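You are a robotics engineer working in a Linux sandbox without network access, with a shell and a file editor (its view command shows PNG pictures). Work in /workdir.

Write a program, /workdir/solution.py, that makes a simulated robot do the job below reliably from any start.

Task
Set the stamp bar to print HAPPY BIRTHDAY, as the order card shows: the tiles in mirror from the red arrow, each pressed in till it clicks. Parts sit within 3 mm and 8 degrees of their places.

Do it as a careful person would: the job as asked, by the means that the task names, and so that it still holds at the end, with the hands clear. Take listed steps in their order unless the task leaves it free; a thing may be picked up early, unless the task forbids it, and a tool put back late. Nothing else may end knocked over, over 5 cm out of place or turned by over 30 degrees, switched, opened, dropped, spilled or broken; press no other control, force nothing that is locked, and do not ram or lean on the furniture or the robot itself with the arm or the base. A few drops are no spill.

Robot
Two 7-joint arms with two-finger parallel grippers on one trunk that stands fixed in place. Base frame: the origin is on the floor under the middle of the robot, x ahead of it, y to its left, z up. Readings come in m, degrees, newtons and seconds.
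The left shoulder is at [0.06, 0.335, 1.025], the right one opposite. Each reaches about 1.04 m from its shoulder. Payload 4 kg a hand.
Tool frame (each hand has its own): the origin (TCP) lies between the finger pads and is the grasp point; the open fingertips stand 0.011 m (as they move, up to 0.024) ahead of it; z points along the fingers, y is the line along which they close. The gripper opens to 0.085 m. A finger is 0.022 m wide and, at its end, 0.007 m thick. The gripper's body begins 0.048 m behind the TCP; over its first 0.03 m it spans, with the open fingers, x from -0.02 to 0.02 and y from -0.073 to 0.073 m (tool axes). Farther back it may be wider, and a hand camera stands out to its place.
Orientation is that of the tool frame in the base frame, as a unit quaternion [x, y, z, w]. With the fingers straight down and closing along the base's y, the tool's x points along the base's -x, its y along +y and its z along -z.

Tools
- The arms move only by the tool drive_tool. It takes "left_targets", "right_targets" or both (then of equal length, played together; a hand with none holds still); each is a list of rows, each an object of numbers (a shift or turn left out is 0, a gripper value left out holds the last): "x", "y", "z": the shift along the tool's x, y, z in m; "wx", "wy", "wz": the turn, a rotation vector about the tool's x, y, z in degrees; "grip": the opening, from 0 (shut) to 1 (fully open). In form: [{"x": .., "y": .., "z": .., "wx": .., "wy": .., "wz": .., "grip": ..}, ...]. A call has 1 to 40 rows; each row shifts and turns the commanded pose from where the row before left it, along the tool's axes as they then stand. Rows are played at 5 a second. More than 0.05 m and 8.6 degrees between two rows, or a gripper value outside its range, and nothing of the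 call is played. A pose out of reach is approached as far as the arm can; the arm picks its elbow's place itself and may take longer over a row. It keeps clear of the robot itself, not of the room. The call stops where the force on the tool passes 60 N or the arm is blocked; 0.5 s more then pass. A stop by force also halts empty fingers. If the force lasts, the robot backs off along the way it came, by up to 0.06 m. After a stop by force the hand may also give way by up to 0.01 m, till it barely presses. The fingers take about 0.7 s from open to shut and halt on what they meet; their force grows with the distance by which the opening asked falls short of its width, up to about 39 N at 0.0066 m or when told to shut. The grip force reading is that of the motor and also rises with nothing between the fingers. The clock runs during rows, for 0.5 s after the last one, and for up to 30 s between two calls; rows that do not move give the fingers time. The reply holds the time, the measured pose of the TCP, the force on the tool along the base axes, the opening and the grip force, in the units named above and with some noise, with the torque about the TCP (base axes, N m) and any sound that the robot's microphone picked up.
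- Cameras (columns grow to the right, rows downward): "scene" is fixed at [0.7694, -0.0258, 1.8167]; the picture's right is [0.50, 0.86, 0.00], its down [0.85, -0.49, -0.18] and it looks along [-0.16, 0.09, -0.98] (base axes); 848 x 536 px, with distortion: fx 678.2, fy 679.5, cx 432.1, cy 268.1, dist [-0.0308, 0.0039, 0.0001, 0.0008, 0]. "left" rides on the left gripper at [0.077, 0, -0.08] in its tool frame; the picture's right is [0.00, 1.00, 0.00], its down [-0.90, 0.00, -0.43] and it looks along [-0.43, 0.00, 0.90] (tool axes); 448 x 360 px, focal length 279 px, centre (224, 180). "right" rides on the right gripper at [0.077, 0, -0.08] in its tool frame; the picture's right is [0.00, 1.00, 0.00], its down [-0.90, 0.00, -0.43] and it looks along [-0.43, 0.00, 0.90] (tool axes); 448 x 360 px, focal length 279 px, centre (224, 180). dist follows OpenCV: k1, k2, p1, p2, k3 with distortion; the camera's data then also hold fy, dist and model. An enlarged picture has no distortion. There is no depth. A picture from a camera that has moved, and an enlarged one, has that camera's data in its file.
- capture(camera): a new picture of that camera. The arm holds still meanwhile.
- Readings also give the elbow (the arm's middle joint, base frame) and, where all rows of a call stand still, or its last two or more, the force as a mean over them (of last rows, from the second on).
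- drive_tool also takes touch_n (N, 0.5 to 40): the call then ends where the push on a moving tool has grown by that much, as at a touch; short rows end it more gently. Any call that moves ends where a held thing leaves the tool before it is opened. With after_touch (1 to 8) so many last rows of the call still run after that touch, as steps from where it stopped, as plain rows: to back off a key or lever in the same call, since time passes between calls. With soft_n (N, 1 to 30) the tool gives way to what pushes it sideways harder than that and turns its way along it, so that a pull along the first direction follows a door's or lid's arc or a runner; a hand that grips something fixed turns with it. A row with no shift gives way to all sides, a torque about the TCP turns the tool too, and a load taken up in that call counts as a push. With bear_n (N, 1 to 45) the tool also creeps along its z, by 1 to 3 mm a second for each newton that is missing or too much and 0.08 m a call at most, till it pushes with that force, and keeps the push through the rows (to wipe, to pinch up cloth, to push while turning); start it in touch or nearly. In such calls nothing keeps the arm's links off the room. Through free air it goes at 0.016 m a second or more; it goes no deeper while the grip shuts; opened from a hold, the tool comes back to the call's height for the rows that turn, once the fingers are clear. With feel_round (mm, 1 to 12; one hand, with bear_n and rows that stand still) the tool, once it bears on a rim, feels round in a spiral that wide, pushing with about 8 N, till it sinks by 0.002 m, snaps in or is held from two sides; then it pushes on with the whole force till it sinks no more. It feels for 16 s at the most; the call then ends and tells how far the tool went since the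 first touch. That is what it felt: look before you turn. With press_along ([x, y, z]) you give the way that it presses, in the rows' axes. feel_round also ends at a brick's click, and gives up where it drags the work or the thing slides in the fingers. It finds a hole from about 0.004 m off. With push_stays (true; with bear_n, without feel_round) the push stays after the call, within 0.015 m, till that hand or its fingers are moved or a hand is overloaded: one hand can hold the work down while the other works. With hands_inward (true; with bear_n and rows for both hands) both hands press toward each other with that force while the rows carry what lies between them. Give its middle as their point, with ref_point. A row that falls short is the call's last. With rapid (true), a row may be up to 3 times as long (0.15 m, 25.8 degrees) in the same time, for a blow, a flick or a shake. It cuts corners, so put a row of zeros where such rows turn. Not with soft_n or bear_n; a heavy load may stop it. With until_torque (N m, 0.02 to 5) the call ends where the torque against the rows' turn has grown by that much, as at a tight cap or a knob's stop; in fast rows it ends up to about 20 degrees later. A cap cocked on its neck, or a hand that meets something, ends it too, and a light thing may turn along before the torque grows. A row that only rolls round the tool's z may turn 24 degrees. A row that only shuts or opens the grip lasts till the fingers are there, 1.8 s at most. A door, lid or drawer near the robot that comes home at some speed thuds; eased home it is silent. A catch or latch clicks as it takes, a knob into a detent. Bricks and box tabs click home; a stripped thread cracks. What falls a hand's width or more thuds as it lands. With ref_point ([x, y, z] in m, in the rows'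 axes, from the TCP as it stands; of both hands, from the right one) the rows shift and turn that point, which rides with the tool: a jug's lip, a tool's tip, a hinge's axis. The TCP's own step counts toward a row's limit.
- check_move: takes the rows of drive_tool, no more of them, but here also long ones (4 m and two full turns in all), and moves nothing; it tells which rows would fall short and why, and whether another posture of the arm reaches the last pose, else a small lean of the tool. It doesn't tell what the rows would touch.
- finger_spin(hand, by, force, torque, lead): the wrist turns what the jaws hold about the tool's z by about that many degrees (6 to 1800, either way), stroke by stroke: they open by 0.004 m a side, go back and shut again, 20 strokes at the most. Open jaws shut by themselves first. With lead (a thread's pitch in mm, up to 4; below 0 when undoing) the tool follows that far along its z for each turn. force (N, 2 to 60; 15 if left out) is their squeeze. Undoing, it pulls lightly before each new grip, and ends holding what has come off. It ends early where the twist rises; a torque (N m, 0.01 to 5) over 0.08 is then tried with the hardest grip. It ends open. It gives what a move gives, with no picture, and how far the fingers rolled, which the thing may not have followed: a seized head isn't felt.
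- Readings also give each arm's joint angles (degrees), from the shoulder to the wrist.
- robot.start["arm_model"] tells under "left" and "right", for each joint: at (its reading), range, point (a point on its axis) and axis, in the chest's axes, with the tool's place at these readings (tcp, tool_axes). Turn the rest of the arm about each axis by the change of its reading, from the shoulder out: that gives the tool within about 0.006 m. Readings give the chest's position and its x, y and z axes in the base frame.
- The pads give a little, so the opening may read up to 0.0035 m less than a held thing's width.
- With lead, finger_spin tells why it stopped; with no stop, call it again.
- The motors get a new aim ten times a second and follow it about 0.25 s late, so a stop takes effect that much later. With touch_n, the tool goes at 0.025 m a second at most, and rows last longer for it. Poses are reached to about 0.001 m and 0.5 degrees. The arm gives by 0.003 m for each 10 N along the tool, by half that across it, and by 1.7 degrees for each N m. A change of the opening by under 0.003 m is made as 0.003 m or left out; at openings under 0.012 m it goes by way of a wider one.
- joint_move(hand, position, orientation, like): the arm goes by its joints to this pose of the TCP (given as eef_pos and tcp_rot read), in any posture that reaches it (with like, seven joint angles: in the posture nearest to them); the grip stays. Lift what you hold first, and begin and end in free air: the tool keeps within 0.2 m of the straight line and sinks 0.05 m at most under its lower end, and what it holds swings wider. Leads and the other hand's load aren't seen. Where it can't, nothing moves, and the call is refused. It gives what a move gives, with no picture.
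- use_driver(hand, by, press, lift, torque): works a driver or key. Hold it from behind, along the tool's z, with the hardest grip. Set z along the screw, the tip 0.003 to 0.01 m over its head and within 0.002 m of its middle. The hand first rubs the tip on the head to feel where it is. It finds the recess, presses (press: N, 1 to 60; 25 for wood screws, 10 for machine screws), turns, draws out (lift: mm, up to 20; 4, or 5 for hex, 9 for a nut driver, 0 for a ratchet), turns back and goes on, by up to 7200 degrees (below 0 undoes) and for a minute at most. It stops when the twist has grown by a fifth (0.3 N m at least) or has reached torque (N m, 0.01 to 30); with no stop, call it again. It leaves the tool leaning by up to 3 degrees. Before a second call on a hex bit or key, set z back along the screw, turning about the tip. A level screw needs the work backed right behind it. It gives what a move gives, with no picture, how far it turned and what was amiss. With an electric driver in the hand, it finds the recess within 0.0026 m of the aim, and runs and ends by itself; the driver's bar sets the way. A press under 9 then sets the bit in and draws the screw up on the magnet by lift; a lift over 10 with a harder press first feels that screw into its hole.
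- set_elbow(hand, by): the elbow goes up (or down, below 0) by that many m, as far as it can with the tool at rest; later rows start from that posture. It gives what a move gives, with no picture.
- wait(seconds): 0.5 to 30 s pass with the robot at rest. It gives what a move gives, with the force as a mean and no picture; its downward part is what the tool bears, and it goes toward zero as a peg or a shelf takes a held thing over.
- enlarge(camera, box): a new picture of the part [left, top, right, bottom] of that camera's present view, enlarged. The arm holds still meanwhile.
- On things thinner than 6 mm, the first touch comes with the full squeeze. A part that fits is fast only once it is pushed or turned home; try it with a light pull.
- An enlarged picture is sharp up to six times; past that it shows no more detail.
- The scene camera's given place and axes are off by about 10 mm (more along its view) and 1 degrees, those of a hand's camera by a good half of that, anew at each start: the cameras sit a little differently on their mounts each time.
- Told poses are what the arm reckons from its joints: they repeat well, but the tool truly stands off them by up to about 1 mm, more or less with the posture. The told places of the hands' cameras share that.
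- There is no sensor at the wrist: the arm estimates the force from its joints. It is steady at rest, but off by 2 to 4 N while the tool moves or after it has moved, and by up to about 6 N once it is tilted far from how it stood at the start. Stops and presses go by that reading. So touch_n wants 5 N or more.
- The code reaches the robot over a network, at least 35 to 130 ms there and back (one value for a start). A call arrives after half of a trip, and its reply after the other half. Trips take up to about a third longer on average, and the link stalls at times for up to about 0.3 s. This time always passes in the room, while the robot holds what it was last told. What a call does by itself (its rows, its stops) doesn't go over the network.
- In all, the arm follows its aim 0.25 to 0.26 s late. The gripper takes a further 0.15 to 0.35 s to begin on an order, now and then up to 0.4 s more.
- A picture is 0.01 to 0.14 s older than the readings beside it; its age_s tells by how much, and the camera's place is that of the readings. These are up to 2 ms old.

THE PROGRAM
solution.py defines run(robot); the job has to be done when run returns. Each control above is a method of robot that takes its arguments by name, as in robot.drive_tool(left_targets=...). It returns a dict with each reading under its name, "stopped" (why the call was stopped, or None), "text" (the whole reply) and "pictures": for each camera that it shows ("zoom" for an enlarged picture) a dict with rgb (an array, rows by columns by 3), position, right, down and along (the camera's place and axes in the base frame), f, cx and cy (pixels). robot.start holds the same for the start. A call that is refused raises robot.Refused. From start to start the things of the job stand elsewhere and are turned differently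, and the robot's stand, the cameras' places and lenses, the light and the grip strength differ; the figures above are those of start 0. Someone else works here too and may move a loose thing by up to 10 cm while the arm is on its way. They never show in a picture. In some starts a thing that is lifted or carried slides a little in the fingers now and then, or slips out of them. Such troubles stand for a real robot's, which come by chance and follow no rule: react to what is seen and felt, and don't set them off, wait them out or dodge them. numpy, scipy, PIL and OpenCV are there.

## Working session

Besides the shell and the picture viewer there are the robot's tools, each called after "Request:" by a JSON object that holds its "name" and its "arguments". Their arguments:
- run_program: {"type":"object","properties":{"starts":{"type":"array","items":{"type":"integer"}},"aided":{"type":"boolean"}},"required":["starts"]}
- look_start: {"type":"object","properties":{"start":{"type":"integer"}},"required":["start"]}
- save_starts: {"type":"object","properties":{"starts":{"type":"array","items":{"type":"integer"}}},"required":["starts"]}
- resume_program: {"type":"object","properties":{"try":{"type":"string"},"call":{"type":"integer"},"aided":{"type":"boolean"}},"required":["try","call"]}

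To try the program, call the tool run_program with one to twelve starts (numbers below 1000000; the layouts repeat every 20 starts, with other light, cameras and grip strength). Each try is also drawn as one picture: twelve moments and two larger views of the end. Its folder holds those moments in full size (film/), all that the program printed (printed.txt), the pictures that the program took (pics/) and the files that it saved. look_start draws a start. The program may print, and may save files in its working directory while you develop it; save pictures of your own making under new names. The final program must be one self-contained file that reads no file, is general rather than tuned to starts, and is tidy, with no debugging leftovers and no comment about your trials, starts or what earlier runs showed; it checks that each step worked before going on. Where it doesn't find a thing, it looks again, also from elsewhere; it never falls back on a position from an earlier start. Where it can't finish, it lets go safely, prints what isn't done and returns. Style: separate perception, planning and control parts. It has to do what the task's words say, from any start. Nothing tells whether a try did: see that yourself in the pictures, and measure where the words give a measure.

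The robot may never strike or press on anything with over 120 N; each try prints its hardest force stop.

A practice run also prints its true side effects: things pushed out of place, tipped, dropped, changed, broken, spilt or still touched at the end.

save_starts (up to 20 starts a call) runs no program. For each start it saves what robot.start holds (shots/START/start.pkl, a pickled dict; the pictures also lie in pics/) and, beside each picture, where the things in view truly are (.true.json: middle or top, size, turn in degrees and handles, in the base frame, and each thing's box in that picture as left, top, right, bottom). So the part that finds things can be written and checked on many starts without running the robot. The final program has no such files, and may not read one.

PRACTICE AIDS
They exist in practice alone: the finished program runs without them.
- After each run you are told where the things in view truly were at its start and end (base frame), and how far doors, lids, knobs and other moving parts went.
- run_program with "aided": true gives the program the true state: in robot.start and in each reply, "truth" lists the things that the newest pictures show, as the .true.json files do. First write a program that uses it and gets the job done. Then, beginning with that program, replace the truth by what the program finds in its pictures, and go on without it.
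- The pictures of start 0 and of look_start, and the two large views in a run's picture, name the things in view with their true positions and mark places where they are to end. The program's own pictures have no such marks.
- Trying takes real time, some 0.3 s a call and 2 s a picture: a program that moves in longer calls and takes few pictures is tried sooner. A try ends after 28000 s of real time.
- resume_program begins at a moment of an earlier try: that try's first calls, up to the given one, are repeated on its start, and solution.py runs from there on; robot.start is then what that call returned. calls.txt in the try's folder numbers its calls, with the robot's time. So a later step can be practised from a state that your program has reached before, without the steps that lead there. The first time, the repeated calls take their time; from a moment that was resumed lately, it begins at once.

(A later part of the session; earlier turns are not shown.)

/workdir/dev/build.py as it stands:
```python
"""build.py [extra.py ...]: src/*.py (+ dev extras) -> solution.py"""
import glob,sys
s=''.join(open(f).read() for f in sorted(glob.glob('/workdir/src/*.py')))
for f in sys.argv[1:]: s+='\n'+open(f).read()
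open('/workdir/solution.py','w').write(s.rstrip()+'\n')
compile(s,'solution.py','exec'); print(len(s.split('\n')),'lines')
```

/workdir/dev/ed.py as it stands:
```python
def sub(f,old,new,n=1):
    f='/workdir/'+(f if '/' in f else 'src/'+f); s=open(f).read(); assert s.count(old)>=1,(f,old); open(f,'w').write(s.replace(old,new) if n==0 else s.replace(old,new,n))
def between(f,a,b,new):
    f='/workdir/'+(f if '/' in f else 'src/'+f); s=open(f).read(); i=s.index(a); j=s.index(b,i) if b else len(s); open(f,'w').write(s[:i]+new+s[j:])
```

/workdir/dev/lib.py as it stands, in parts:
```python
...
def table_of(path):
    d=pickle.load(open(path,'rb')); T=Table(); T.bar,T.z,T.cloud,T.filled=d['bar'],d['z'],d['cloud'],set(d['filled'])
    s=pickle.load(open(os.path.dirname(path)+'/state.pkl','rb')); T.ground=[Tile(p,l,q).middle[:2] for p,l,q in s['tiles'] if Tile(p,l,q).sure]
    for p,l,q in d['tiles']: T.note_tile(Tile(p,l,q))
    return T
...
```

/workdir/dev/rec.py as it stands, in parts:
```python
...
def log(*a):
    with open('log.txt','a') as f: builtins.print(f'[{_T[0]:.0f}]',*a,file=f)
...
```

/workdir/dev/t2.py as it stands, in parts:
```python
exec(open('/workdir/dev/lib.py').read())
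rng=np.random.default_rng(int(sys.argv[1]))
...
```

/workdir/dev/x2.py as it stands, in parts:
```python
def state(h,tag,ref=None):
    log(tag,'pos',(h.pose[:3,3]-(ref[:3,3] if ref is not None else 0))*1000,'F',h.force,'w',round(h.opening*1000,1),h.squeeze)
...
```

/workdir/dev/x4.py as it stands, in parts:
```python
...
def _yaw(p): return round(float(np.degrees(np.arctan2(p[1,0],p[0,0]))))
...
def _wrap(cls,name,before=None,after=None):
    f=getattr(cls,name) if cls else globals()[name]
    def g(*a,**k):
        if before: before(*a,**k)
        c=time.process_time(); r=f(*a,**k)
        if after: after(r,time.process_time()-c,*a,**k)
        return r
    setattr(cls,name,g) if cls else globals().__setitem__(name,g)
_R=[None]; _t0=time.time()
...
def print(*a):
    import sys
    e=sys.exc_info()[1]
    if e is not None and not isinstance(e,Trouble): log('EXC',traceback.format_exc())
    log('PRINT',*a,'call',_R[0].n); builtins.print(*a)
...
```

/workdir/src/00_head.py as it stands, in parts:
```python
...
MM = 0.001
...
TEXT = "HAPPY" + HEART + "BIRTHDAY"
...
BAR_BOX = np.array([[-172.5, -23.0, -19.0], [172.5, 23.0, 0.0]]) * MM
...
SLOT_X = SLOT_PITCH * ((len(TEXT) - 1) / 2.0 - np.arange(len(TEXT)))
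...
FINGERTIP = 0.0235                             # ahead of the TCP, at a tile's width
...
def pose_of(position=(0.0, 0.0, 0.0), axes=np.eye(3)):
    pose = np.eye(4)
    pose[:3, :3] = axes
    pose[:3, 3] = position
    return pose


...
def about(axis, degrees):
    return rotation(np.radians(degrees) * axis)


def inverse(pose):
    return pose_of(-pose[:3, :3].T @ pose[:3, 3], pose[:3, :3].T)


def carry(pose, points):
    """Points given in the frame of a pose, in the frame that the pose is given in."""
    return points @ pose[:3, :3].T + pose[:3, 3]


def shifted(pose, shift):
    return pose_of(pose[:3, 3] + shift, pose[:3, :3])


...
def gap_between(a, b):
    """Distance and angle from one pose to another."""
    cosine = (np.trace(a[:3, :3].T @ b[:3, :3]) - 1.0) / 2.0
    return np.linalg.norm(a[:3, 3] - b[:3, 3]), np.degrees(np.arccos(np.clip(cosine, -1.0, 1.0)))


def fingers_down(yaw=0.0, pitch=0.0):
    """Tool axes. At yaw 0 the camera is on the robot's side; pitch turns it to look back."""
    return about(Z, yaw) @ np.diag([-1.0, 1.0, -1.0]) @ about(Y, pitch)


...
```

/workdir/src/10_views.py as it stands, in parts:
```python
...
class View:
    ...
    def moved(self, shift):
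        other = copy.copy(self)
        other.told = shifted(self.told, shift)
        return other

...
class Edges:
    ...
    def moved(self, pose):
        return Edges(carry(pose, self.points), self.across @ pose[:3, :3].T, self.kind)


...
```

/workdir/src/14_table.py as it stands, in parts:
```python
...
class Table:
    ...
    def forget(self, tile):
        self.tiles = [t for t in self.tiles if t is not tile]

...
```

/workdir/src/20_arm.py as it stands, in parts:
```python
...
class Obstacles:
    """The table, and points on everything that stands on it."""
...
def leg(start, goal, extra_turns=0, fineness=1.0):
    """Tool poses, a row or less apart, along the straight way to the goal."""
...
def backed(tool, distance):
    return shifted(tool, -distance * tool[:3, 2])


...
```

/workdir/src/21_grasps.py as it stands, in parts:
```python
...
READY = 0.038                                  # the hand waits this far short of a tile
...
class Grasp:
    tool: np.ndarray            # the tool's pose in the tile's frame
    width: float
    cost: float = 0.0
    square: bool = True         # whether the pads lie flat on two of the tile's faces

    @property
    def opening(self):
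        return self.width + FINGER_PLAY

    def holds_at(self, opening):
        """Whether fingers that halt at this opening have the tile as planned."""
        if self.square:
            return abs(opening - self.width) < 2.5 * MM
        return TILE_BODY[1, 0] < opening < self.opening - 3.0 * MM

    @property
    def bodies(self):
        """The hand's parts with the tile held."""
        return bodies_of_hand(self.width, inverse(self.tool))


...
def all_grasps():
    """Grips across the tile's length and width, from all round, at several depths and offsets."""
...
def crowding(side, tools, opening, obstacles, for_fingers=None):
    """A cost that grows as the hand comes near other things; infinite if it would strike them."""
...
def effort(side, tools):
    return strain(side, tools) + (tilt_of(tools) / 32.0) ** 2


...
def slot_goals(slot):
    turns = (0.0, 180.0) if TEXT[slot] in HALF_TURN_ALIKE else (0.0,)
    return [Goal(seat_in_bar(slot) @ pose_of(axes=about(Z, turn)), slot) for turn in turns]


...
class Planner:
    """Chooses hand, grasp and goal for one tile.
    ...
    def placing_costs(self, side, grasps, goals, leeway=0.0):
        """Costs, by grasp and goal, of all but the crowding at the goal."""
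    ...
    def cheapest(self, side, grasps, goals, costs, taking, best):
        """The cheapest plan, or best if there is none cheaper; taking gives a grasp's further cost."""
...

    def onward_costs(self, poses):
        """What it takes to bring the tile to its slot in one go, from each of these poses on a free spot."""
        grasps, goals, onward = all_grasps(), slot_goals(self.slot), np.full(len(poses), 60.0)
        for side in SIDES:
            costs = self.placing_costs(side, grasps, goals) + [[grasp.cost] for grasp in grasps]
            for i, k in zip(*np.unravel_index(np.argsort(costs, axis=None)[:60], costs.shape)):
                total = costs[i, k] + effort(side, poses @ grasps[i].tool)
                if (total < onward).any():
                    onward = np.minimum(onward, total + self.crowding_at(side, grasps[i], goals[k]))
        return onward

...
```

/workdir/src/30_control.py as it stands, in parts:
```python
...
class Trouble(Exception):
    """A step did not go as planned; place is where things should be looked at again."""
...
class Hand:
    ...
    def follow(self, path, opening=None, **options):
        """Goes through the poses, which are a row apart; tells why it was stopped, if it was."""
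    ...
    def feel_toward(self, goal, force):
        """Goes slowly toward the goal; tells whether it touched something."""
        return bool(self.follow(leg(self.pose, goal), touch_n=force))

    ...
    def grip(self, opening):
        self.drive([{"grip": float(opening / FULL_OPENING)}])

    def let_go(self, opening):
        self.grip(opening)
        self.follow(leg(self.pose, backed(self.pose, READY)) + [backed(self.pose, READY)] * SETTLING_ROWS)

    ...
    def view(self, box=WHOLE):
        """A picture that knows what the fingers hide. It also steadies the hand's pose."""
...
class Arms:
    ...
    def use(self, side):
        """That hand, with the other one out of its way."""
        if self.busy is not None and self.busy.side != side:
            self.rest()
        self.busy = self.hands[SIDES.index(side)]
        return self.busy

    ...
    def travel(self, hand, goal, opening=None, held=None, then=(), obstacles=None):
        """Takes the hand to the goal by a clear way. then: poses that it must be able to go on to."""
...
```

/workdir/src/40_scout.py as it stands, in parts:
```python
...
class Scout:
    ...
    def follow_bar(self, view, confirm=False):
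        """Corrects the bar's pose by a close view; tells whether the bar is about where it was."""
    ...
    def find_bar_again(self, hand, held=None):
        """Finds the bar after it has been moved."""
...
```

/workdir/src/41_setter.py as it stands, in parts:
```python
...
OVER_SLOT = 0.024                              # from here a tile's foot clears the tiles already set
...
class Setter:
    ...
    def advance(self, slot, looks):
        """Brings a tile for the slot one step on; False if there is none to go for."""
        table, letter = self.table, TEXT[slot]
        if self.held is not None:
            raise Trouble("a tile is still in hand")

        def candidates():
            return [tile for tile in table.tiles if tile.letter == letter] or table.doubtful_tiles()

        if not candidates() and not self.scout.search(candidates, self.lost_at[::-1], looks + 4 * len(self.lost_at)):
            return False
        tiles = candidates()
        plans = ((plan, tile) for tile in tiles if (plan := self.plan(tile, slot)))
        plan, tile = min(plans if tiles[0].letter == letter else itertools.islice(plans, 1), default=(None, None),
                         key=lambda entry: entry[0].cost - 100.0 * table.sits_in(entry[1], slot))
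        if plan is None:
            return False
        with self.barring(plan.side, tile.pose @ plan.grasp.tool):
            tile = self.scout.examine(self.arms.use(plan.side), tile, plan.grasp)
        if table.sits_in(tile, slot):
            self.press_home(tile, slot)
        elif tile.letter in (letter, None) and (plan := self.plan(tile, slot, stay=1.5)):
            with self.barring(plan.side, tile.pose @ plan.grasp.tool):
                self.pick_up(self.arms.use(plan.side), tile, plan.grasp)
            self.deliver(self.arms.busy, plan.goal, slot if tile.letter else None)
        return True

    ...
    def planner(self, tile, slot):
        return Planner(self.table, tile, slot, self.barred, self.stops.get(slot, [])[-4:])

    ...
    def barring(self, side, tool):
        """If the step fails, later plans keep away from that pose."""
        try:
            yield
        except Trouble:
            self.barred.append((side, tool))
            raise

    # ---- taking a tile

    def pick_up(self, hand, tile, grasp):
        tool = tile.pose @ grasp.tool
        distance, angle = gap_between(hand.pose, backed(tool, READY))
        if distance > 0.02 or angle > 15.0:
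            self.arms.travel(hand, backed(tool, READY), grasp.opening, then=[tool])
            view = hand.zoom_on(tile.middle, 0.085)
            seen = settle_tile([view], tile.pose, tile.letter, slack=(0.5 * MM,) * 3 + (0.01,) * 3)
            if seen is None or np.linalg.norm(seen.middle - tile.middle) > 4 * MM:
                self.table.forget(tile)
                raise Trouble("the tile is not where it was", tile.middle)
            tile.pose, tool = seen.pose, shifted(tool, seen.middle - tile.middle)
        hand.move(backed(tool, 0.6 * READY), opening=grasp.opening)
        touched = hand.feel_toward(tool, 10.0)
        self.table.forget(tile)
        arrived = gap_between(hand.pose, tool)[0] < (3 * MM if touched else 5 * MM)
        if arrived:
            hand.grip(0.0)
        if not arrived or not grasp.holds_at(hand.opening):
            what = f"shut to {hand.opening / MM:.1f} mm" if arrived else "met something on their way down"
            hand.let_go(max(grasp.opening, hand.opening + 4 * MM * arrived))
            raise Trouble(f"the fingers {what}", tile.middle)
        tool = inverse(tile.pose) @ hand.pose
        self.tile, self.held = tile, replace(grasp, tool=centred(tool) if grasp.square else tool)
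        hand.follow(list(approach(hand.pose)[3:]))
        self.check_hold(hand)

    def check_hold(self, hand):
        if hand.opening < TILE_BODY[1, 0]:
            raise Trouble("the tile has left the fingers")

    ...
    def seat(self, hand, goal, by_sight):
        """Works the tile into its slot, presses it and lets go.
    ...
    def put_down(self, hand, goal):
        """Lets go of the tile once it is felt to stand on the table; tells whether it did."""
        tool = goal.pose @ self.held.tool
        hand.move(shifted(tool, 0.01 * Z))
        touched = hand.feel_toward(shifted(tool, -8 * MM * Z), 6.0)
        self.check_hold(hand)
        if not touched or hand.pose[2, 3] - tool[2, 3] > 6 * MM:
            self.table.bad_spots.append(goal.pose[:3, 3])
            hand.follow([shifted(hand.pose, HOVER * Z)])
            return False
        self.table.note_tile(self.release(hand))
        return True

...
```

View /workdir/dev/m.png

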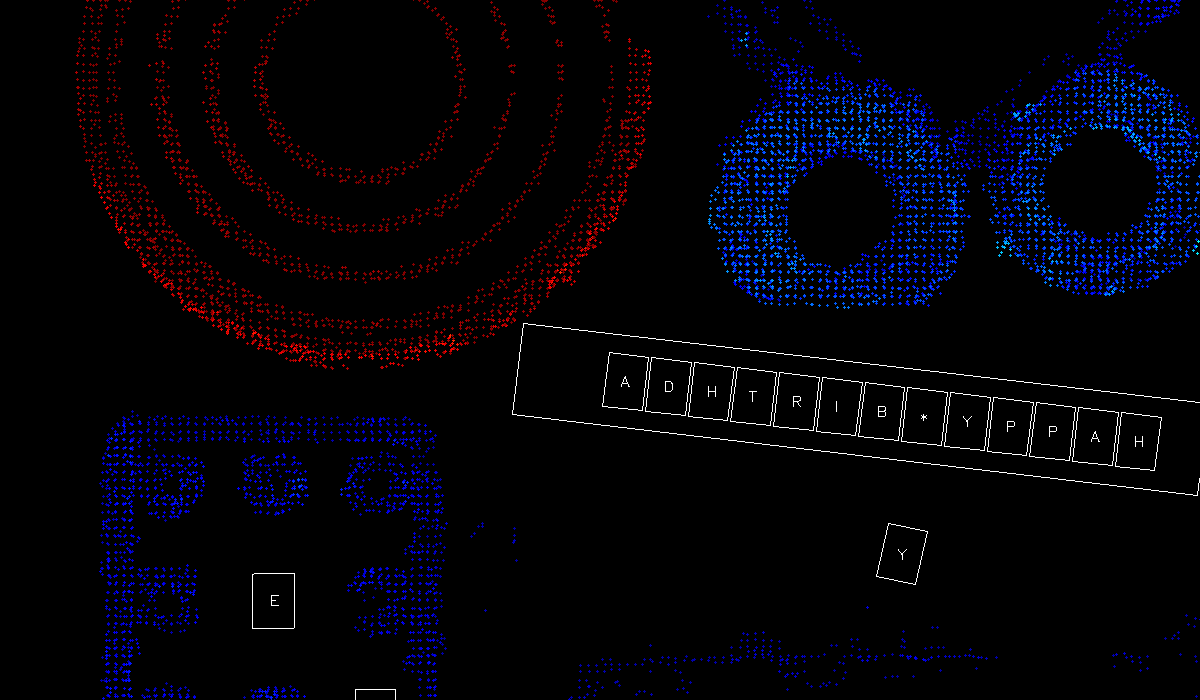

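```bash
cd /workdir && grep -n "LEVEL_SLACK" src/*.py | head -3; cat > dev/e.py <<'EOF'
exec(open('/workdir/dev/ed.py').read())
sub('21_grasps.py','''    def onward_costs(self, poses):''','''    def setting_cost(self):
        """The least that it takes to set a held tile in the slot; infinite if no hand has room there."""
        grasps, goals, best = all_grasps(), slot_goals(self.slot), None
        for side in SIDES:
            best = self.cheapest(side, grasps, goals, self.placing_costs(side, grasps, goals), lambda *_: 0.0, best)
        return best.cost if best else np.inf

    def onward_costs(self, poses):''')
s=open('/workdir/src/21_grasps.py').read().rstrip('\n')+'''


def bar_move(table, slot):
    """The shortest move of the bar that gives a hand room at the slot: (side, grasp, shift), or None."""
    obstacles, upper_part = Obstacles(table, with_bar=False), BAR_BOX + [8 * MM * Z, 0.0 * Z]
    grasps = [Grasp(pose_of([x, 0.0, FINGERTIP - 0.012], fingers_down(yaw)), np.ptp(BAR_BOX[:, 1]), 20.0 * abs(x))
              for x in SLOT_X[3:-3] for yaw in (0.0, 180.0)]

    def setting_cost(bar, k):
        return Planner(replace(table, bar=bar, filled=table.filled | set(range(k))), None, k).setting_cost()

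    def holding_cost(bars, side, grasp):
        tools = np.array([*(bars @ grasp.tool), *(backed(bars[k] @ grasp.tool, READY) for k in (0, -1))])
        return grasp.cost + effort(side, tools).max() + crowding(side, tools, grasp.opening, obstacles)

    for distance in (0.02, 0.033, 0.046, 0.07, 0.1):
        moves = []
        for shift in (distance * about(Z, way) @ X for way in range(0, 360, 30)):
            bars = np.array([shifted(table.bar, share * shift) for share in np.linspace(0.0, 1.0, 6)])
            gaps = obstacles.gaps(bars, upper_part, 0.0)
            if gaps.min() > min(gaps[0], 6 * MM) - MM and np.isfinite(cost := setting_cost(bars[-1], slot)):
                cost += min(setting_cost(bars[-1], len(TEXT) - 1), 20.0)
                moves += [(cost + holding_cost(bars, side, grasp), side, grasp, shift)
                          for side in SIDES for grasp in grasps]
        cost, *move = min(moves, key=lambda move: move[0], default=[np.inf])
        if np.isfinite(cost):
            return move
    return None
'''
open('/workdir/src/21_grasps.py','w').write(s)
sub('21_grasps.py',"    tool: np.ndarray            # the tool's pose in the tile's frame","    tool: np.ndarray            # the tool's pose in the frame of what it holds")
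sub('41_setter.py','''            raise Trouble("a tile is still in hand")
''','''            raise Trouble("a tile is still in hand")
        if not np.isfinite(self.planner(None, slot).setting_cost()):
            return self.make_room(slot)
''')
sub('41_setter.py','''    # ---- taking a tile
''','''    def make_room(self, slot):
        """Moves the bar away from whatever keeps the hands from the slot; False if it cannot be moved."""
        table, move = self.table, bar_move(self.table, slot)
        if move is None:
            return False
        side, grasp, shift = move
        hand = self.arms.use(side)
        self.arms.travel(hand, backed(table.bar @ grasp.tool, READY), grasp.opening, then=[table.bar @ grasp.tool])
        if self.scout.follow_bar(hand.view(), confirm=True):
            tool = table.bar @ grasp.tool
            self.close_on(hand, tool, grasp, None)
            hand.follow([shifted(tool, 4 * MM * Z), *leg(hand.pose, shifted(tool, shift + 4 * MM * Z))], touch_n=15.0)
            hand.feel_toward(shifted(hand.pose, -8 * MM * Z), 6.0)
            table.bar = shifted(table.bar, (hand.pose - tool)[:3, 3] * [1.0, 1.0, 0.0])
            hand.let_go(grasp.opening)
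        if not self.scout.follow_bar(hand.view(), confirm=True):
            self.scout.find_bar_again(hand)
        return True

    # ---- taking a tile
''')
between('41_setter.py','''        hand.move(backed(tool, 0.6 * READY), opening=grasp.opening)''','''        tool = inverse(tile.pose) @ hand.pose''','''        self.table.forget(tile)
        self.close_on(hand, tool, grasp, tile.middle)
''')
sub('41_setter.py','''    def check_hold(self, hand):''','''    def close_on(self, hand, tool, grasp, place):
        """Feels its way in to the tool pose and grips; if that fails, the place is to be looked at again."""
        hand.move(backed(tool, 0.6 * READY), opening=grasp.opening)
        touched = hand.feel_toward(tool, 10.0)
        arrived = gap_between(hand.pose, tool)[0] < (3 * MM if touched else 5 * MM)
        if arrived:
            hand.grip(0.0)
        if not arrived or not grasp.holds_at(hand.opening):
            what = f"shut to {hand.opening / MM:.1f} mm" if arrived else "met something on their way down"
            hand.let_go(max(grasp.opening, hand.opening + 4 * MM * arrived))
            raise Trouble(f"the fingers {what}", place)

    def check_hold(self, hand):''')
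sub('41_setter.py','''        hand.move(shifted(tool, 0.01 * Z))
''','''        hand.move(shifted(tool, OVER_SLOT * Z))
''')
EOF
python dev/e.py; cat > dev/t.py <<'EOF'
exec(open('/workdir/dev/lib.py').read())
seen=set(); rng=np.random.default_rng(0)
for f in sorted(glob.glob('runs/0[12]*/state.pkl'),reverse=True):
    lay=int(f.split('start')[1].split('/')[0])%20
    if lay in seen: continue
    seen.add(lay); T=table_of(f); T.tiles=[t for t in T.tiles if t.letter and t.letter in 'VMLE']
    c=[Planner(replace(T,filled=set(range(k))),None,k).setting_cost() for k in (0,1,6,11,12,13)]
    print(f[5:-10],lay,T.bar[:2,3].round(2),np.round(c,1),end=' ')
    if not np.isfinite(c[-1]):
        t=time.process_time(); m=bar_move(replace(T,filled=set(range(13))),13); print(m and (m[0],m[1].tool[:3,3],m[2]),round(time.process_time()-t),end='')
    print()
EOF
timeout 500 python dev/t.py
```

```text
src/11_bar.py:6:LEVEL_SLACK = (5 * MM, 5 * MM, 0.2 * MM, 0.002, 0.002, 0.02)      # for a bar that may have slid over the table
src/11_bar.py:131:            pose, _, _ = fit_bar([close], seat @ inverse(seat_in_bar(slot)), filled, slack=LEVEL_SLACK)
src/11_bar.py:132:            pose, _, share = fit_bar([wide, close], pose, filled, slack=LEVEL_SLACK)
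020_start35 15 [0.51 0.08] [0.  0.  0.  0.  0.2 0.9] 
020_start33 13 [0.66 0.08] [0.  0.  0.1 2.3 7.3 inf] (1.0, array([-0.0753,  0.    ,  0.0115]), array([-0.01  , -0.0173,  0.    ])) 7
020_start32 12 [ 0.67 -0.04] [0.  0.  0.  0.2 0.7 2.2] 
020_start31 11 [ 0.48 -0.12] [0. 0. 0. 0. 0. 0.] 
019_start38 18 [0.62 0.04] [0.  0.  0.  0.5 2.2 5.4] 
019_start29 9 [0.67 0.08] [0.  0.  0.  0.4 1.4 4.2] 
019_start25 5 [0.49 0.01] [0. 0. 0. 0. 0. 0.] 
019_start24 4 [ 0.43 -0.07] [0.  0.  0.  0.  0.  0.1] 
018_start30 10 [0.6  0.03] [0.  0.  0.  0.  0.1 0.6] 
018_start26 6 [ 0.56 -0.07] [0.1 0.1 0.  0.1 0.6 2.6] 
018_start21 1 [0.53 0.05] [0. 0. 0. 0. 0. 0.] 
018_start20 0 [0.65 0.08] [0.  0.  0.  0.  0.  0.6] 
018_start19 19 [0.58 0.02] [0.1 0.  0.  0.  0.  0. ] 
017_start28 8 [ 0.46 -0.08] [0.  0.  0.  0.1 0.5 2.3] 
017_start27 7 [ 0.46 -0.04] [0.1 0.1 0.1 0.  0.1 0.6] 
017_start23 3 [0.57 0.06] [0. 0. 0. 0. 0. 0.] 
017_start22 2 [0.55 0.03] [0.  0.  0.  0.  0.1 0.7] 
017_start17 17 [ 0.51 -0.02] [0.1 0.5 0.  0.1 0.3 1.2] 
016_start16 16 [0.48 0.05] [0. 0. 0. 0. 0. 0.] 
016_start14 14 [ 0.62 -0.04] [0.  0.  0.  0.1 0.6 1.3] 
```

```bash
cd /workdir && cat > dev/e.py <<'EOF'
exec(open('/workdir/dev/ed.py').read())
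sub('41_setter.py','''        hand.move(backed(tool, 0.6 * READY), opening=grasp.opening)
        touched =''','''        touched =''')
sub('41_setter.py','''        self.table.forget(tile)
        self.close_on''','''        hand.move(backed(tool, 0.6 * READY), opening=grasp.opening)
        self.table.forget(tile)
        self.close_on''')
EOF
python dev/e.py; cat > dev/x6.py <<'EOF'
# ---- dev: make the program believe that something tall stands behind a slot
_rng=np.random.default_rng(int(time.time()*1000)%100000); _done=set()
_when={int(_rng.choice([0,1,5])),13}
_fake=[0]
def _crowd(s,slot,*a):
    T=s.table
    if slot not in _done and _fake[0]: T.cloud=T.cloud[T.cloud[:,2]!=_fake[0]]; _fake[0]=0
    if slot in _when and slot not in _done:
        _done.add(slot); P=carry(T.seat(slot),np.array([[x,y,0] for x in np.arange(-.03,.031,.005) for y in np.arange(.055,.09,.005)])); _fake[0]=P[:,2]=0.880001
        T.cloud=np.vstack([T.cloud,P]); log('FAKE OBSTACLE',P.mean(0),'slot',slot)
_wrap(Setter,'advance',before=_crowd)
EOF
cat >> dev/x4.py <<'EOF'
_wrap(None,'bar_move',after=lambda r,c,T,slot:log(' MOVE BAR',T.bar[:3,3],_yaw(T.bar),r and (r[0],r[1].tool[:3,3],r[2]),f'cpu {c:.0f}'))
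_wrap(Setter,'make_room',after=lambda r,c,s,slot:log(' MOVED BAR',r,s.table.bar[:3,3],_yaw(s.table.bar),'call',_R[0].n))
EOF
python dev/build.py dev/rec.py dev/x4.py dev/x6.py
```

```text
2795 lines
```

Request:
{"name": "run_program", "arguments": {"starts": [34,36,37,39], "aided": true}}

```text
start 34: the program ran to its end; ended at 925 s after 581 calls; force stops 0; side effects: none; picture: runs/021_start34/film.png
truly, at the start (base frame, m): stamp bar middle [0.621, -0.038, 0.769], turned -92.0 degrees; stamp tile middle [0.511, 0.029, 0.773], turned -81.0 degrees; stamp tile middle [0.505, 0.4, 0.771], turned 157.0 degrees; stamp tile middle [0.518, -0.174, 0.771], turned -96.0 degrees; stamp tile middle [0.498, -0.428, 0.771], turned -74.0 degrees; stamp tile middle [0.477, -0.138, 0.773], turned -119.0 degrees; stamp tile middle [0.676, -0.316, 0.771], turned 39.0 degrees; stamp tile middle [0.547, -0.07, 0.771], turned -61.0 degrees; stamp tile middle [0.669, 0.258, 0.771], turned -78.0 degrees; stamp tile middle [0.468, -0.034, 0.773], turned 40.0 degrees; stamp tile middle [0.562, -0.444, 0.771], turned 137.0 degrees; stamp tile middle [0.556, 0.37, 0.771], turned -93.0 degrees; stamp tile middle [0.541, 0.102, 0.773], turned -49.0 degrees; stamp tile middle [0.752, 0.095, 0.771], turned -73.0 degrees; stamp tile middle [0.435, -0.276, 0.77], turned -21.0 degrees; stamp tile middle [0.55, -0.357, 0.777], turned -90.0 degrees
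truly, at the end (base frame, m): stamp bar middle [0.583, -0.039, 0.769], turned -92.0 degrees; stamp tile middle [0.577, -0.179, 0.783], turned 88.0 degrees; stamp tile middle [0.578, -0.157, 0.783], turned -92.0 degrees; stamp tile middle [0.58, -0.114, 0.783], turned -92.0 degrees; stamp tile middle [0.579, -0.136, 0.783], turned -92.0 degrees; stamp tile middle [0.581, -0.093, 0.783], turned -92.0 degrees; stamp tile middle [0.582, -0.071, 0.783], turned -93.0 degrees; stamp tile middle [0.583, -0.049, 0.783], turned -92.0 degrees; stamp tile middle [0.583, -0.028, 0.783], turned 88.0 degrees; stamp tile middle [0.584, -0.006, 0.783], turned -92.0 degrees; stamp tile middle [0.585, 0.015, 0.783], turned -92.0 degrees; stamp tile middle [0.586, 0.037, 0.783], turned -92.0 degrees; stamp tile middle [0.587, 0.058, 0.783], turned -92.0 degrees; stamp tile middle [0.588, 0.08, 0.783], turned -92.0 degrees; stamp tile middle [0.588, 0.102, 0.783], turned -92.0 degrees; stamp tile middle [0.55, -0.357, 0.777], turned -90.0 degrees
truly, parts that move: turntable plate turns from 0 (shut) to 360 (open) degrees: -0 at the start, -0 to -0 on the way, -0 at the end; spray bottle trigger turns from 0 (shut) to 20 (open) degrees: -0 at the start, -0 to -0 on the way, -0 at the end
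The bar is set: every tile has been pressed home.

start 36: the program ran to its end; ended at 2388 s after 1610 calls; force stops 0; side effects: ms glyph is still touched; picture: runs/021_start36/film.png
truly, at the start (base frame, m): stamp bar middle [0.485, 0.046, 0.769], turned -86.0 degrees; stamp tile middle [0.574, 0.365, 0.771], turned 167.0 degrees; stamp tile middle [0.505, 0.435, 0.771], turned -12.0 degrees; stamp tile middle [0.406, -0.076, 0.773], turned -178.0 degrees; stamp tile middle [0.345, -0.373, 0.771], turned -117.0 degrees; stamp tile middle [0.56, -0.082, 0.771], turned 69.0 degrees; stamp tile middle [0.476, -0.241, 0.777], turned 91.0 degrees; stamp tile middle [0.401, 0.081, 0.773], turned -157.0 degrees; stamp tile middle [0.419, 0.206, 0.773], turned 162.0 degrees; stamp tile middle [0.575, -0.373, 0.771], turned -176.0 degrees; stamp tile middle [0.357, -0.166, 0.771], turned 155.0 degrees; stamp tile middle [0.496, 0.493, 0.771], turned -109.0 degrees; stamp tile middle [0.35, 0.192, 0.771], turned 112.0 degrees; stamp tile middle [0.34, 0.273, 0.771], turned 55.0 degrees; stamp tile middle [0.351, -0.259, 0.771], turned -113.0 degrees; stamp tile middle [0.476, -0.294, 0.777], turned -90.0 degrees
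truly, at the end (base frame, m): stamp bar middle [0.466, 0.049, 0.769], turned -86.0 degrees; stamp tile middle [0.461, 0.125, 0.783], turned -86.0 degrees; stamp tile middle [0.423, -0.027, 0.99], turned -179.0 degrees; stamp tile middle [0.473, -0.047, 0.783], turned -86.0 degrees; stamp tile middle [0.472, -0.026, 0.783], turned -86.0 degrees; stamp tile middle [0.456, 0.189, 0.783], turned -86.0 degrees; stamp tile middle [0.469, 0.017, 0.783], turned -86.0 degrees; stamp tile middle [0.467, 0.039, 0.783], turned -86.0 degrees; stamp tile middle [0.466, 0.06, 0.783], turned 94.0 degrees; stamp tile middle [0.464, 0.082, 0.783], turned -86.0 degrees; stamp tile middle [0.463, 0.103, 0.783], turned -86.0 degrees; stamp tile middle [0.477, -0.091, 0.783], turned 94.0 degrees; stamp tile middle [0.357, -0.167, 0.771], turned 30.0 degrees; stamp tile middle [0.475, -0.069, 0.783], turned -86.0 degrees; stamp tile middle [0.47, -0.004, 0.783], turned -86.0 degrees; order card middle [0.398, 0.03, 0.761], turned -90.0 degrees
truly, parts that move: turntable plate turns from 0 (shut) to 360 (open) degrees: -0 at the start, -0 to -0 on the way, -0 at the end; spray bottle trigger turns from 0 (shut) to 20 (open) degrees: -0 at the start, -0 to -0 on the way, -0 at the end
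pressing slot 1 (H) again: the tile does not click
pressing slot 11 (H) again: the tile does not click
pressing slot 12 (D) again: the tile does not click
pressing slot 13 (A) again: the tile does not click
pressing slot 14 (Y) again: the tile does not click
slot 11 (H): the tile does not click
slot 11 (H): the tile does not click
slot 11 (H): the tile does not click
slot 11 (H): the tile does not click
slot 11 (H): the tile does not click
slot 11 (H): the tile does not click
slot 11 (H): the tile does not click
slot 12 (D): the tile does not click
slot 12 (D): the tile does not click
slot 12 (D): there is no place for the tile in hand
slot 12 (D): there is no place for the tile in hand
slot 12 (D): there is no place for the tile in hand
slot 12 (D): there is no place for the tile in hand
slot 12 (D): there is no place for the tile in hand
slot 13 (A): there is no place for the tile in hand
slot 13 (A): there is no place for the tile in hand
slot 13 (A): there is no place for the tile in hand
slot 13 (A): there is no place for the tile in hand
dev: too long

start 37: the program ran to its end; ended at 2240 s after 1475 calls; force stops 0; side effects: ms glyph is still touched; picture: runs/021_start37/film.png
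truly, at the start (base frame, m): stamp bar middle [0.51, -0.023, 0.769], turned -90.0 degrees; stamp tile middle [0.411, 0.404, 0.771], turned -58.0 degrees; stamp tile middle [0.456, 0.053, 0.773], turned -134.0 degrees; stamp tile middle [0.613, -0.29, 0.771], turned -37.0 degrees; stamp tile middle [0.359, -0.209, 0.771], turned 20.0 degrees; stamp tile middle [0.376, -0.14, 0.773], turned -2.0 degrees; stamp tile middle [0.361, -0.351, 0.773], turned -86.0 degrees; stamp tile middle [0.359, 0.036, 0.77], turned -2.0 degrees; stamp tile middle [0.45, 0.113, 0.773], turned 156.0 degrees; stamp tile middle [0.452, -0.152, 0.772], turned -37.0 degrees; stamp tile middle [0.497, -0.446, 0.771], turned -59.0 degrees; stamp tile middle [0.428, -0.014, 0.773], turned -158.0 degrees; stamp tile middle [0.353, 0.412, 0.771], turned -25.0 degrees; stamp tile middle [0.621, 0.377, 0.771], turned 94.0 degrees; stamp tile middle [0.564, -0.163, 0.771], turned -174.0 degrees; spray bottle trigger middle [0.678, -0.358, 0.985], turned to -0.0 degrees (shut 0.0, open 20.0)
truly, at the end (base frame, m): stamp bar middle [0.515, -0.034, 0.769], turned -91.0 degrees; stamp tile middle [0.513, -0.174, 0.783], turned -91.0 degrees; stamp tile middle [0.513, -0.153, 0.783], turned -91.0 degrees; stamp tile middle [0.514, -0.109, 0.783], turned -91.0 degrees; stamp tile middle [0.513, -0.131, 0.783], turned -91.0 degrees; stamp tile middle [0.514, -0.088, 0.783], turned -91.0 degrees; stamp tile middle [0.514, -0.066, 0.783], turned -91.0 degrees; stamp tile middle [0.515, -0.045, 0.783], turned -91.0 degrees; stamp tile middle [0.421, -0.001, 0.773], turned -30.0 degrees; stamp tile middle [0.463, -0.025, 0.991], turned 0.0 degrees; stamp tile middle [0.516, 0.02, 0.783], turned -91.0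 degrees; stamp tile middle [0.516, 0.042, 0.783], turned -91.0 degrees; stamp tile middle [0.517, 0.063, 0.783], turned -91.0 degrees; stamp tile middle [0.517, 0.085, 0.783], turned -91.0 degrees; stamp tile middle [0.517, 0.107, 0.783], turned -91.0 degrees; order card middle [0.415, -0.033, 0.761], turned -93.0 degrees
truly, parts that move: spray bottle trigger turns from 0 (shut) to 20 (open) degrees: -0 at the start, -0 to -0 on the way, -0 at the end
pressing slot 2 (A) again: the tile does not click
pressing slot 3 (P) again: the tile does not click
pressing slot 4 (P) again: the tile does not click
pressing slot 5 (Y) again: the tile does not click
pressing slot 6 (*) again: the tile does not click
pressing slot 7 (B) again: the tile does not click
pressing slot 8 (I) again: the tile does not click
pressing slot 9 (R) again: the tile does not click
pressing slot 10 (T) again: the tile does not click
pressing slot 11 (H) again: the tile does not click
pressing slot 12 (D) again: the tile does not click
pressing slot 13 (A) again: the tile does not click
pressing slot 14 (Y) again: the tile does not click
slot 2 (A): the tile does not click
slot 2 (A): the tile does not click
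slot 2 (A): the tile does not click
slot 6 (*): the tile does not click
slot 6 (*): the tile does not click
slot 6 (*): the tile does not click
slot 6 (*): the tile does not click
slot 6 (*): the tile does not click
slot 6 (*): the tile does not click
slot 6 (*): the tile does not click
slot 7 (B): the tile does not click
slot 7 (B): the tile does not click
slot 7 (B): the tile does not click
slot 7 (B): the tile does not click
slot 7 (B): the tile does not click
slot 7 (B): the tile does not click
slot 7 (B): the tile does not click
slot 8 (I): the tile does not click
slot 8 (I): the tile does not click
slot 8 (I): the tile does not click
slot 8 (I): the tile does not click
slot 8 (I): the tile does not click
slot 8 (I): the tile does not click
slot 8 (I): the tile does not click
slot 9 (R): the tile does not click
slot 9 (R): the tile does not click
slot 9 (R): the tile does not click
slot 9 (R): the tile does not click
slot 9 (R): the tile does not click
slot 9 (R): the stamp bar is not where it was
dev: too long

start 39: the program ran to its end; ended at 1046 s after 657 calls; force stops 0; side effects: none; picture: runs/021_start39/film.png
truly, at the start (base frame, m): stamp bar middle [0.581, 0.025, 0.769], turned -91.0 degrees; stamp tile middle [0.515, 0.215, 0.773], turned -4.0 degrees; stamp tile middle [0.702, 0.417, 0.771], turned 47.0 degrees; stamp tile middle [0.503, 0.018, 0.773], turned -63.0 degrees; stamp tile middle [0.658, -0.084, 0.771], turned -179.0 degrees; stamp tile middle [0.451, -0.116, 0.772], turned 107.0 degrees; stamp tile middle [0.515, -0.385, 0.771], turned -38.0 degrees; stamp tile middle [0.644, 0.162, 0.771], turned -59.0 degrees; stamp tile middle [0.456, 0.2, 0.771], turned -163.0 degrees; stamp tile middle [0.713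, -0.243, 0.771], turned -124.0 degrees; stamp tile middle [0.463, -0.342, 0.771], turned -110.0 degrees; stamp tile middle [0.512, 0.173, 0.773], turned 173.0 degrees; stamp tile middle [0.531, 0.448, 0.771], turned -166.0 degrees; stamp tile middle [0.674, 0.272, 0.771], turned -30.0 degrees; stamp tile middle [0.501, -0.132, 0.773], turned -151.0 degrees; stamp tile middle [0.492, 0.263, 0.777], turned -90.0 degrees
truly, at the end (base frame, m): stamp bar middle [0.576, 0.052, 0.769], turned -90.0 degrees; stamp tile middle [0.577, 0.128, 0.783], turned 90.0 degrees; stamp tile middle [0.577, 0.171, 0.783], turned -90.0 degrees; stamp tile middle [0.576, -0.045, 0.783], turned -90.0 degrees; stamp tile middle [0.576, -0.023, 0.783], turned -90.0 degrees; stamp tile middle [0.576, -0.002, 0.783], turned -90.0 degrees; stamp tile middle [0.576, 0.02, 0.783], turned -90.0 degrees; stamp tile middle [0.576, 0.041, 0.783], turned -90.0 degrees; stamp tile middle [0.577, 0.063, 0.783], turned 90.0 degrees; stamp tile middle [0.577, 0.085, 0.783], turned -90.0 degrees; stamp tile middle [0.577, 0.106, 0.783], turned -90.0 degrees; stamp tile middle [0.576, -0.088, 0.783], turned 90.0 degrees; stamp tile middle [0.577, 0.149, 0.783], turned -90.0 degrees; stamp tile middle [0.576, -0.067, 0.783], turned -90.0 degrees; stamp tile middle [0.577, 0.193, 0.783], turned -90.0 degrees; stamp tile middle [0.492, 0.263, 0.777], turned -90.0 degrees
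truly, parts that move: spray bottle trigger turns from 0 (shut) to 20 (open) degrees: -0 at the start, -0 to -0 on the way, -0 at the end; turntable plate turns from 0 (shut) to 360 (open) degrees: -0 at the start, -0 to -0 on the way, -0 at the end
slot 2 (A): the left hand finds no way
slot 2 (A): the left hand finds no way
The bar is set: every tile has been pressed home.
```

```bash
cd /workdir; for r in runs/021_*; do echo == $r; grep -E 'FAKE|MOVE|FOUND BAR|FIND BAR|PROOF|EXC|END' $r/log.txt | cut -c1-190 | head -14; done; grep -n -A12 "MOVE BAR" runs/021_start37/log.txt | cut -c1-150 | head -60
```

```text
== runs/021_start34
[446] FAKE OBSTACLE [ 0.6885 -0.0723  0.88  ] slot 5
[446]  MOVE BAR [ 0.6197 -0.0375  0.7796] -92 (1.0, array([-0.0538,  0.    ,  0.0115]), array([-0.02,  0.  ,  0.  ])) cpu 10
[473]  FIND BAR AGAIN
[476]  MOVED BAR True [ 0.6    -0.038   0.7798] -92 call 274
[827] FAKE OBSTACLE [0.6763 0.1002 0.88  ] slot 13
[827]  MOVE BAR [ 0.6013 -0.037   0.7797] -92 (1.0, array([0.0108, 0.    , 0.0115]), array([-0.02,  0.  ,  0.  ])) cpu 6
[845]  MOVED BAR True [ 0.5824 -0.0387  0.7796] -92 call 529
[922] PROOF 579 {0: -0.2, 1: -0.2, 2: -0.2, 3: -0.1, 4: 0.0, 5: -0.0, 6: -0.0, 7: -0.1, 8: -0.1, 9: -0.1, 10: -0.1, 11: -0.1, 12: -0.3, 13: -0.3}
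[925] END real 1545 cpu 313
== runs/021_start36
[327] FAKE OBSTACLE [ 0.5643 -0.0664  0.88  ] slot 1
[327]  MOVE BAR [0.4851 0.0459 0.7802] -85 (-1.0, array([0.0108, 0.    , 0.0115]), array([0.01  , 0.0173, 0.    ])) cpu 6
[344]  FIND BAR AGAIN
[348]  MOVED BAR True [0.4849 0.0453 0.7796] -85 call 184
[348]  MOVE BAR [0.4849 0.0453 0.7796] -85 (-1.0, array([0.0108, 0.    , 0.0115]), array([0.01  , 0.0173, 0.    ])) cpu 6
[361]  FIND BAR AGAIN
[365]  MOVED BAR True [0.4848 0.0452 0.7794] -85 call 192
[365]  MOVE BAR [0.4848 0.0452 0.7794] -85 (-1.0, array([0.0108, 0.    , 0.0115]), array([0.01  , 0.0173, 0.    ])) cpu 5
[378]  FIND BAR AGAIN
[381]  MOVED BAR True [0.485  0.0453 0.7794] -85 call 200
[381]  MOVE BAR [0.485  0.0453 0.7794] -85 (-1.0, array([0.0108, 0.    , 0.0115]), array([0.01  , 0.0173, 0.    ])) cpu 5
[393]  FIND BAR AGAIN
[397]  MOVED BAR True [0.4847 0.0451 0.7794] -85 call 208
[397]  MOVE BAR [0.4847 0.0451 0.7794] -85 (-1.0, array([0.0108, 0.    , 0.0115]), array([0.01  , 0.0173, 0.    ])) cpu 6
== runs/021_start37
[300] FAKE OBSTACLE [ 0.582  -0.1422  0.88  ] slot 1
[300]  MOVE BAR [ 0.5111 -0.0245  0.779 ] -90 (1.0, array([0.0108, 0.    , 0.0115]), array([0.  , 0.02, 0.  ])) cpu 4
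[306]  FIND BAR AGAIN
[310]  MOVED BAR True [ 0.5105 -0.0242  0.7798] -90 call 171
[310]  MOVE BAR [ 0.5105 -0.0242  0.7798] -90 (1.0, array([0.0108, 0.    , 0.0115]), array([0.  , 0.02, 0.  ])) cpu 4
[320]  FIND BAR AGAIN
[324]  MOVED BAR True [ 0.5105 -0.0243  0.78  ] -90 call 179
[324]  MOVE BAR [ 0.5105 -0.0243  0.78  ] -90 (1.0, array([0.0108, 0.    , 0.0115]), array([0.  , 0.02, 0.  ])) cpu 4
[333]  FIND BAR AGAIN
[337]  MOVED BAR True [ 0.5105 -0.0243  0.7799] -90 call 187
[337]  MOVE BAR [ 0.5105 -0.0243  0.7799] -90 (1.0, array([0.0108, 0.    , 0.0115]), array([0.  , 0.02, 0.  ])) cpu 4
[348]  FIND BAR AGAIN
[351]  MOVED BAR True [ 0.5107 -0.0243  0.7802] -90 call 195
[351]  MOVE BAR [ 0.5107 -0.0243  0.7802] -90 (-1.0, array([0.0108, 0.    , 0.0115]), array([0.  , 0.02, 0.  ])) cpu 4
== runs/021_start39
[116]  FIND BAR AGAIN
[325] FAKE OBSTACLE [ 0.6635 -0.0656  0.88  ] slot 1
[325]  MOVE BAR [0.5944 0.0532 0.779 ] -90 (1.0, array([-0.0108,  0.    ,  0.0115]), array([-0.02,  0.  ,  0.  ])) cpu 5
[336]  FIND BAR AGAIN
[340]  MOVED BAR True [0.5951 0.0531 0.7795] -90 call 186
[340]  MOVE BAR [0.5951 0.0531 0.7795] -90 (1.0, array([-0.0108,  0.    ,  0.0115]), array([-0.02,  0.  ,  0.  ])) cpu 4
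[352]  FIND BAR AGAIN
[356]  MOVED BAR True [0.5949 0.0533 0.7799] -90 call 194
[356]  MOVE BAR [0.5949 0.0533 0.7799] -90 (1.0, array([-0.0108,  0.    ,  0.0115]), array([-0.02,  0.  ,  0.  ])) cpu 5
[369]  FIND BAR AGAIN
[373]  MOVED BAR True [0.5949 0.053  0.7802] -90 call 202
[373]  MOVE BAR [0.5949 0.053  0.7802] -90 (1.0, array([-0.0108,  0.    ,  0.0115]), array([-0.02,  0.  ,  0.  ])) cpu 4
[383]  FIND BAR AGAIN
[387]  MOVED BAR True [0.5949 0.0531 0.7801] -90 call 210
26:[300]  MOVE BAR [ 0.5111 -0.0245  0.779 ] -90 (1.0, array([0.0108, 0.    , 0.0115]), array([0.  , 0.02, 0.  ])) cpu 4
27-[306]   bar 166 NOT SEEN
28-[306]   bar 167 NOT SEEN
29-[306]  FIND BAR AGAIN
30-[310]  MOVED BAR True [ 0.5105 -0.0242  0.7798] -90 call 171
31-[310] ADVANCE 1 A call 171
32:[310]  MOVE BAR [ 0.5105 -0.0242  0.7798] -90 (1.0, array([0.0108, 0.    , 0.0115]), array([0.  , 0.02, 0.  ])) cpu 4
33-[320]   bar 174 NOT SEEN
34-[320]   bar 175 NOT SEEN
35-[320]  FIND BAR AGAIN
36-[324]  MOVED BAR True [ 0.5105 -0.0243  0.78  ] -90 call 179
37-[324] ADVANCE 1 A call 179
38:[324]  MOVE BAR [ 0.5105 -0.0243  0.78  ] -90 (1.0, array([0.0108, 0.    , 0.0115]), array([0.  , 0.02, 0.  ])) cpu 4
39-[333]   bar 182 NOT SEEN
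40-[333]   bar 183 NOT SEEN
41-[333]  FIND BAR AGAIN
42-[337]  MOVED BAR True [ 0.5105 -0.0243  0.7799] -90 call 187
43-[337] ADVANCE 1 A call 187
44:[337]  MOVE BAR [ 0.5105 -0.0243  0.7799] -90 (1.0, array([0.0108, 0.    , 0.0115]), array([0.  , 0.02, 0.  ])) cpu 4
45-[348]   bar 190 NOT SEEN
46-[348]   bar 191 NOT SEEN
47-[348]  FIND BAR AGAIN
48-[351]  MOVED BAR True [ 0.5107 -0.0243  0.7802] -90 call 195
49-[351] ADVANCE 1 A call 195
50:[351]  MOVE BAR [ 0.5107 -0.0243  0.7802] -90 (-1.0, array([0.0108, 0.    , 0.0115]), array([0.  , 0.02, 0.  ])) cpu 4
51-[365]   bar 200 NOT SEEN
52-[365]   bar 201 NOT SEEN
53-[365]  FIND BAR AGAIN
54-[368]  MOVED BAR True [ 0.5103 -0.0245  0.7796] -89 call 205
55-[368] ADVANCE 1 A call 205
56:[368]  MOVE BAR [ 0.5103 -0.0245  0.7796] -89 (1.0, array([0.0108, 0.    , 0.0115]), array([0.  , 0.02, 0.  ])) cpu 3
57-[381]   bar 210 NOT SEEN
58-[381]   bar 211 NOT SEEN
59-[381]  FIND BAR AGAIN
60-[385]  MOVED BAR True [ 0.5106 -0.0243  0.78  ] -90 call 215
61-[385] ADVANCE 1 A call 215
62:[385]  MOVE BAR [ 0.5106 -0.0243  0.78  ] -90 (1.0, array([0.0108, 0.    , 0.0115]), array([0.  , 0.02, 0.  ])) cpu 4
63-[394]   bar 218 NOT SEEN
64-[394]   bar 219 NOT SEEN
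65-[394]  FIND BAR AGAIN
66-[398]  MOVED BAR True [ 0.5106 -0.0242  0.7802] -90 call 223
67-[398] ADVANCE 2 P call 223
68-[398]  plan P:1.19[ 0.613 -0.291  0.773]y-37t1 side -1 cost 4.0 slot [-4.6  0.  17.7] p-20 w27 tilt 21/20 cpu 1.2
69-[398]  plan P:1.15[ 0.362 -0.209  0.774]y20t1 side 1 cost 0.2 slot [ 0.   0.  14.5] p0 w27 tilt 1/0 cpu 0.1
70-[405]  examined P:1.15[ 0.359 -0.209  0.771]y20t1 call 229
71-[405]  plan P:1.15[ 0.359 -0.209  0.771]y20t1 side 1 cost 0.1 slot [ 0.   0.  14.5] p0 w27 tilt 1/0 cpu 0.1
72-[410]  picked [ 0.4  0.  14.3] p-0 w27 0.0268
73-[414]   in hand 236 [ 0.5 -0.1 14.5] p0 w0
74-[414]   bar 237 [ 0.5  0.4 -0.2]
--
239:[824]  MOVE BAR [ 0.5107 -0.0228  0.7793] -89 (1.0, array([0.0108, 0.    , 0.0115]), array([-0.   , -0.033,  0.   ])) cpu 4
240-[830]   bar 530 [ 0.6  0.5 -0.1]
241-[836]   press 533 None clicks 5
242-[837]   # 534 6.0 ['stopped in row 1 (left hand) touch']
243-[840]   bar 537 [0.3 0.1 0. ]
244-[840]  MOVED BAR True [ 0.5125 -0.0567  0.7793] -89 call 537
245-[840] ADVANCE 13 Y call 537
246-[840]  plan Y:1.17[ 0.564 -0.164  0.771]y-174t3 side -1 cost 9.0 slot [-2.   0.  15.4] p20 w27 tilt 23/20 cpu 2.3
247-[854]  examined Y:1.17[ 0.564 -0.163  0.77 ]y-174t1 call 545
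248-[854]  plan Y:1.17[ 0.564 -0.163  0.77 ]y-174t1 side -1 cost 8.2 slot [-2.   0.  15.4] p20 w27 tilt 21/20 cpu 1.1
```

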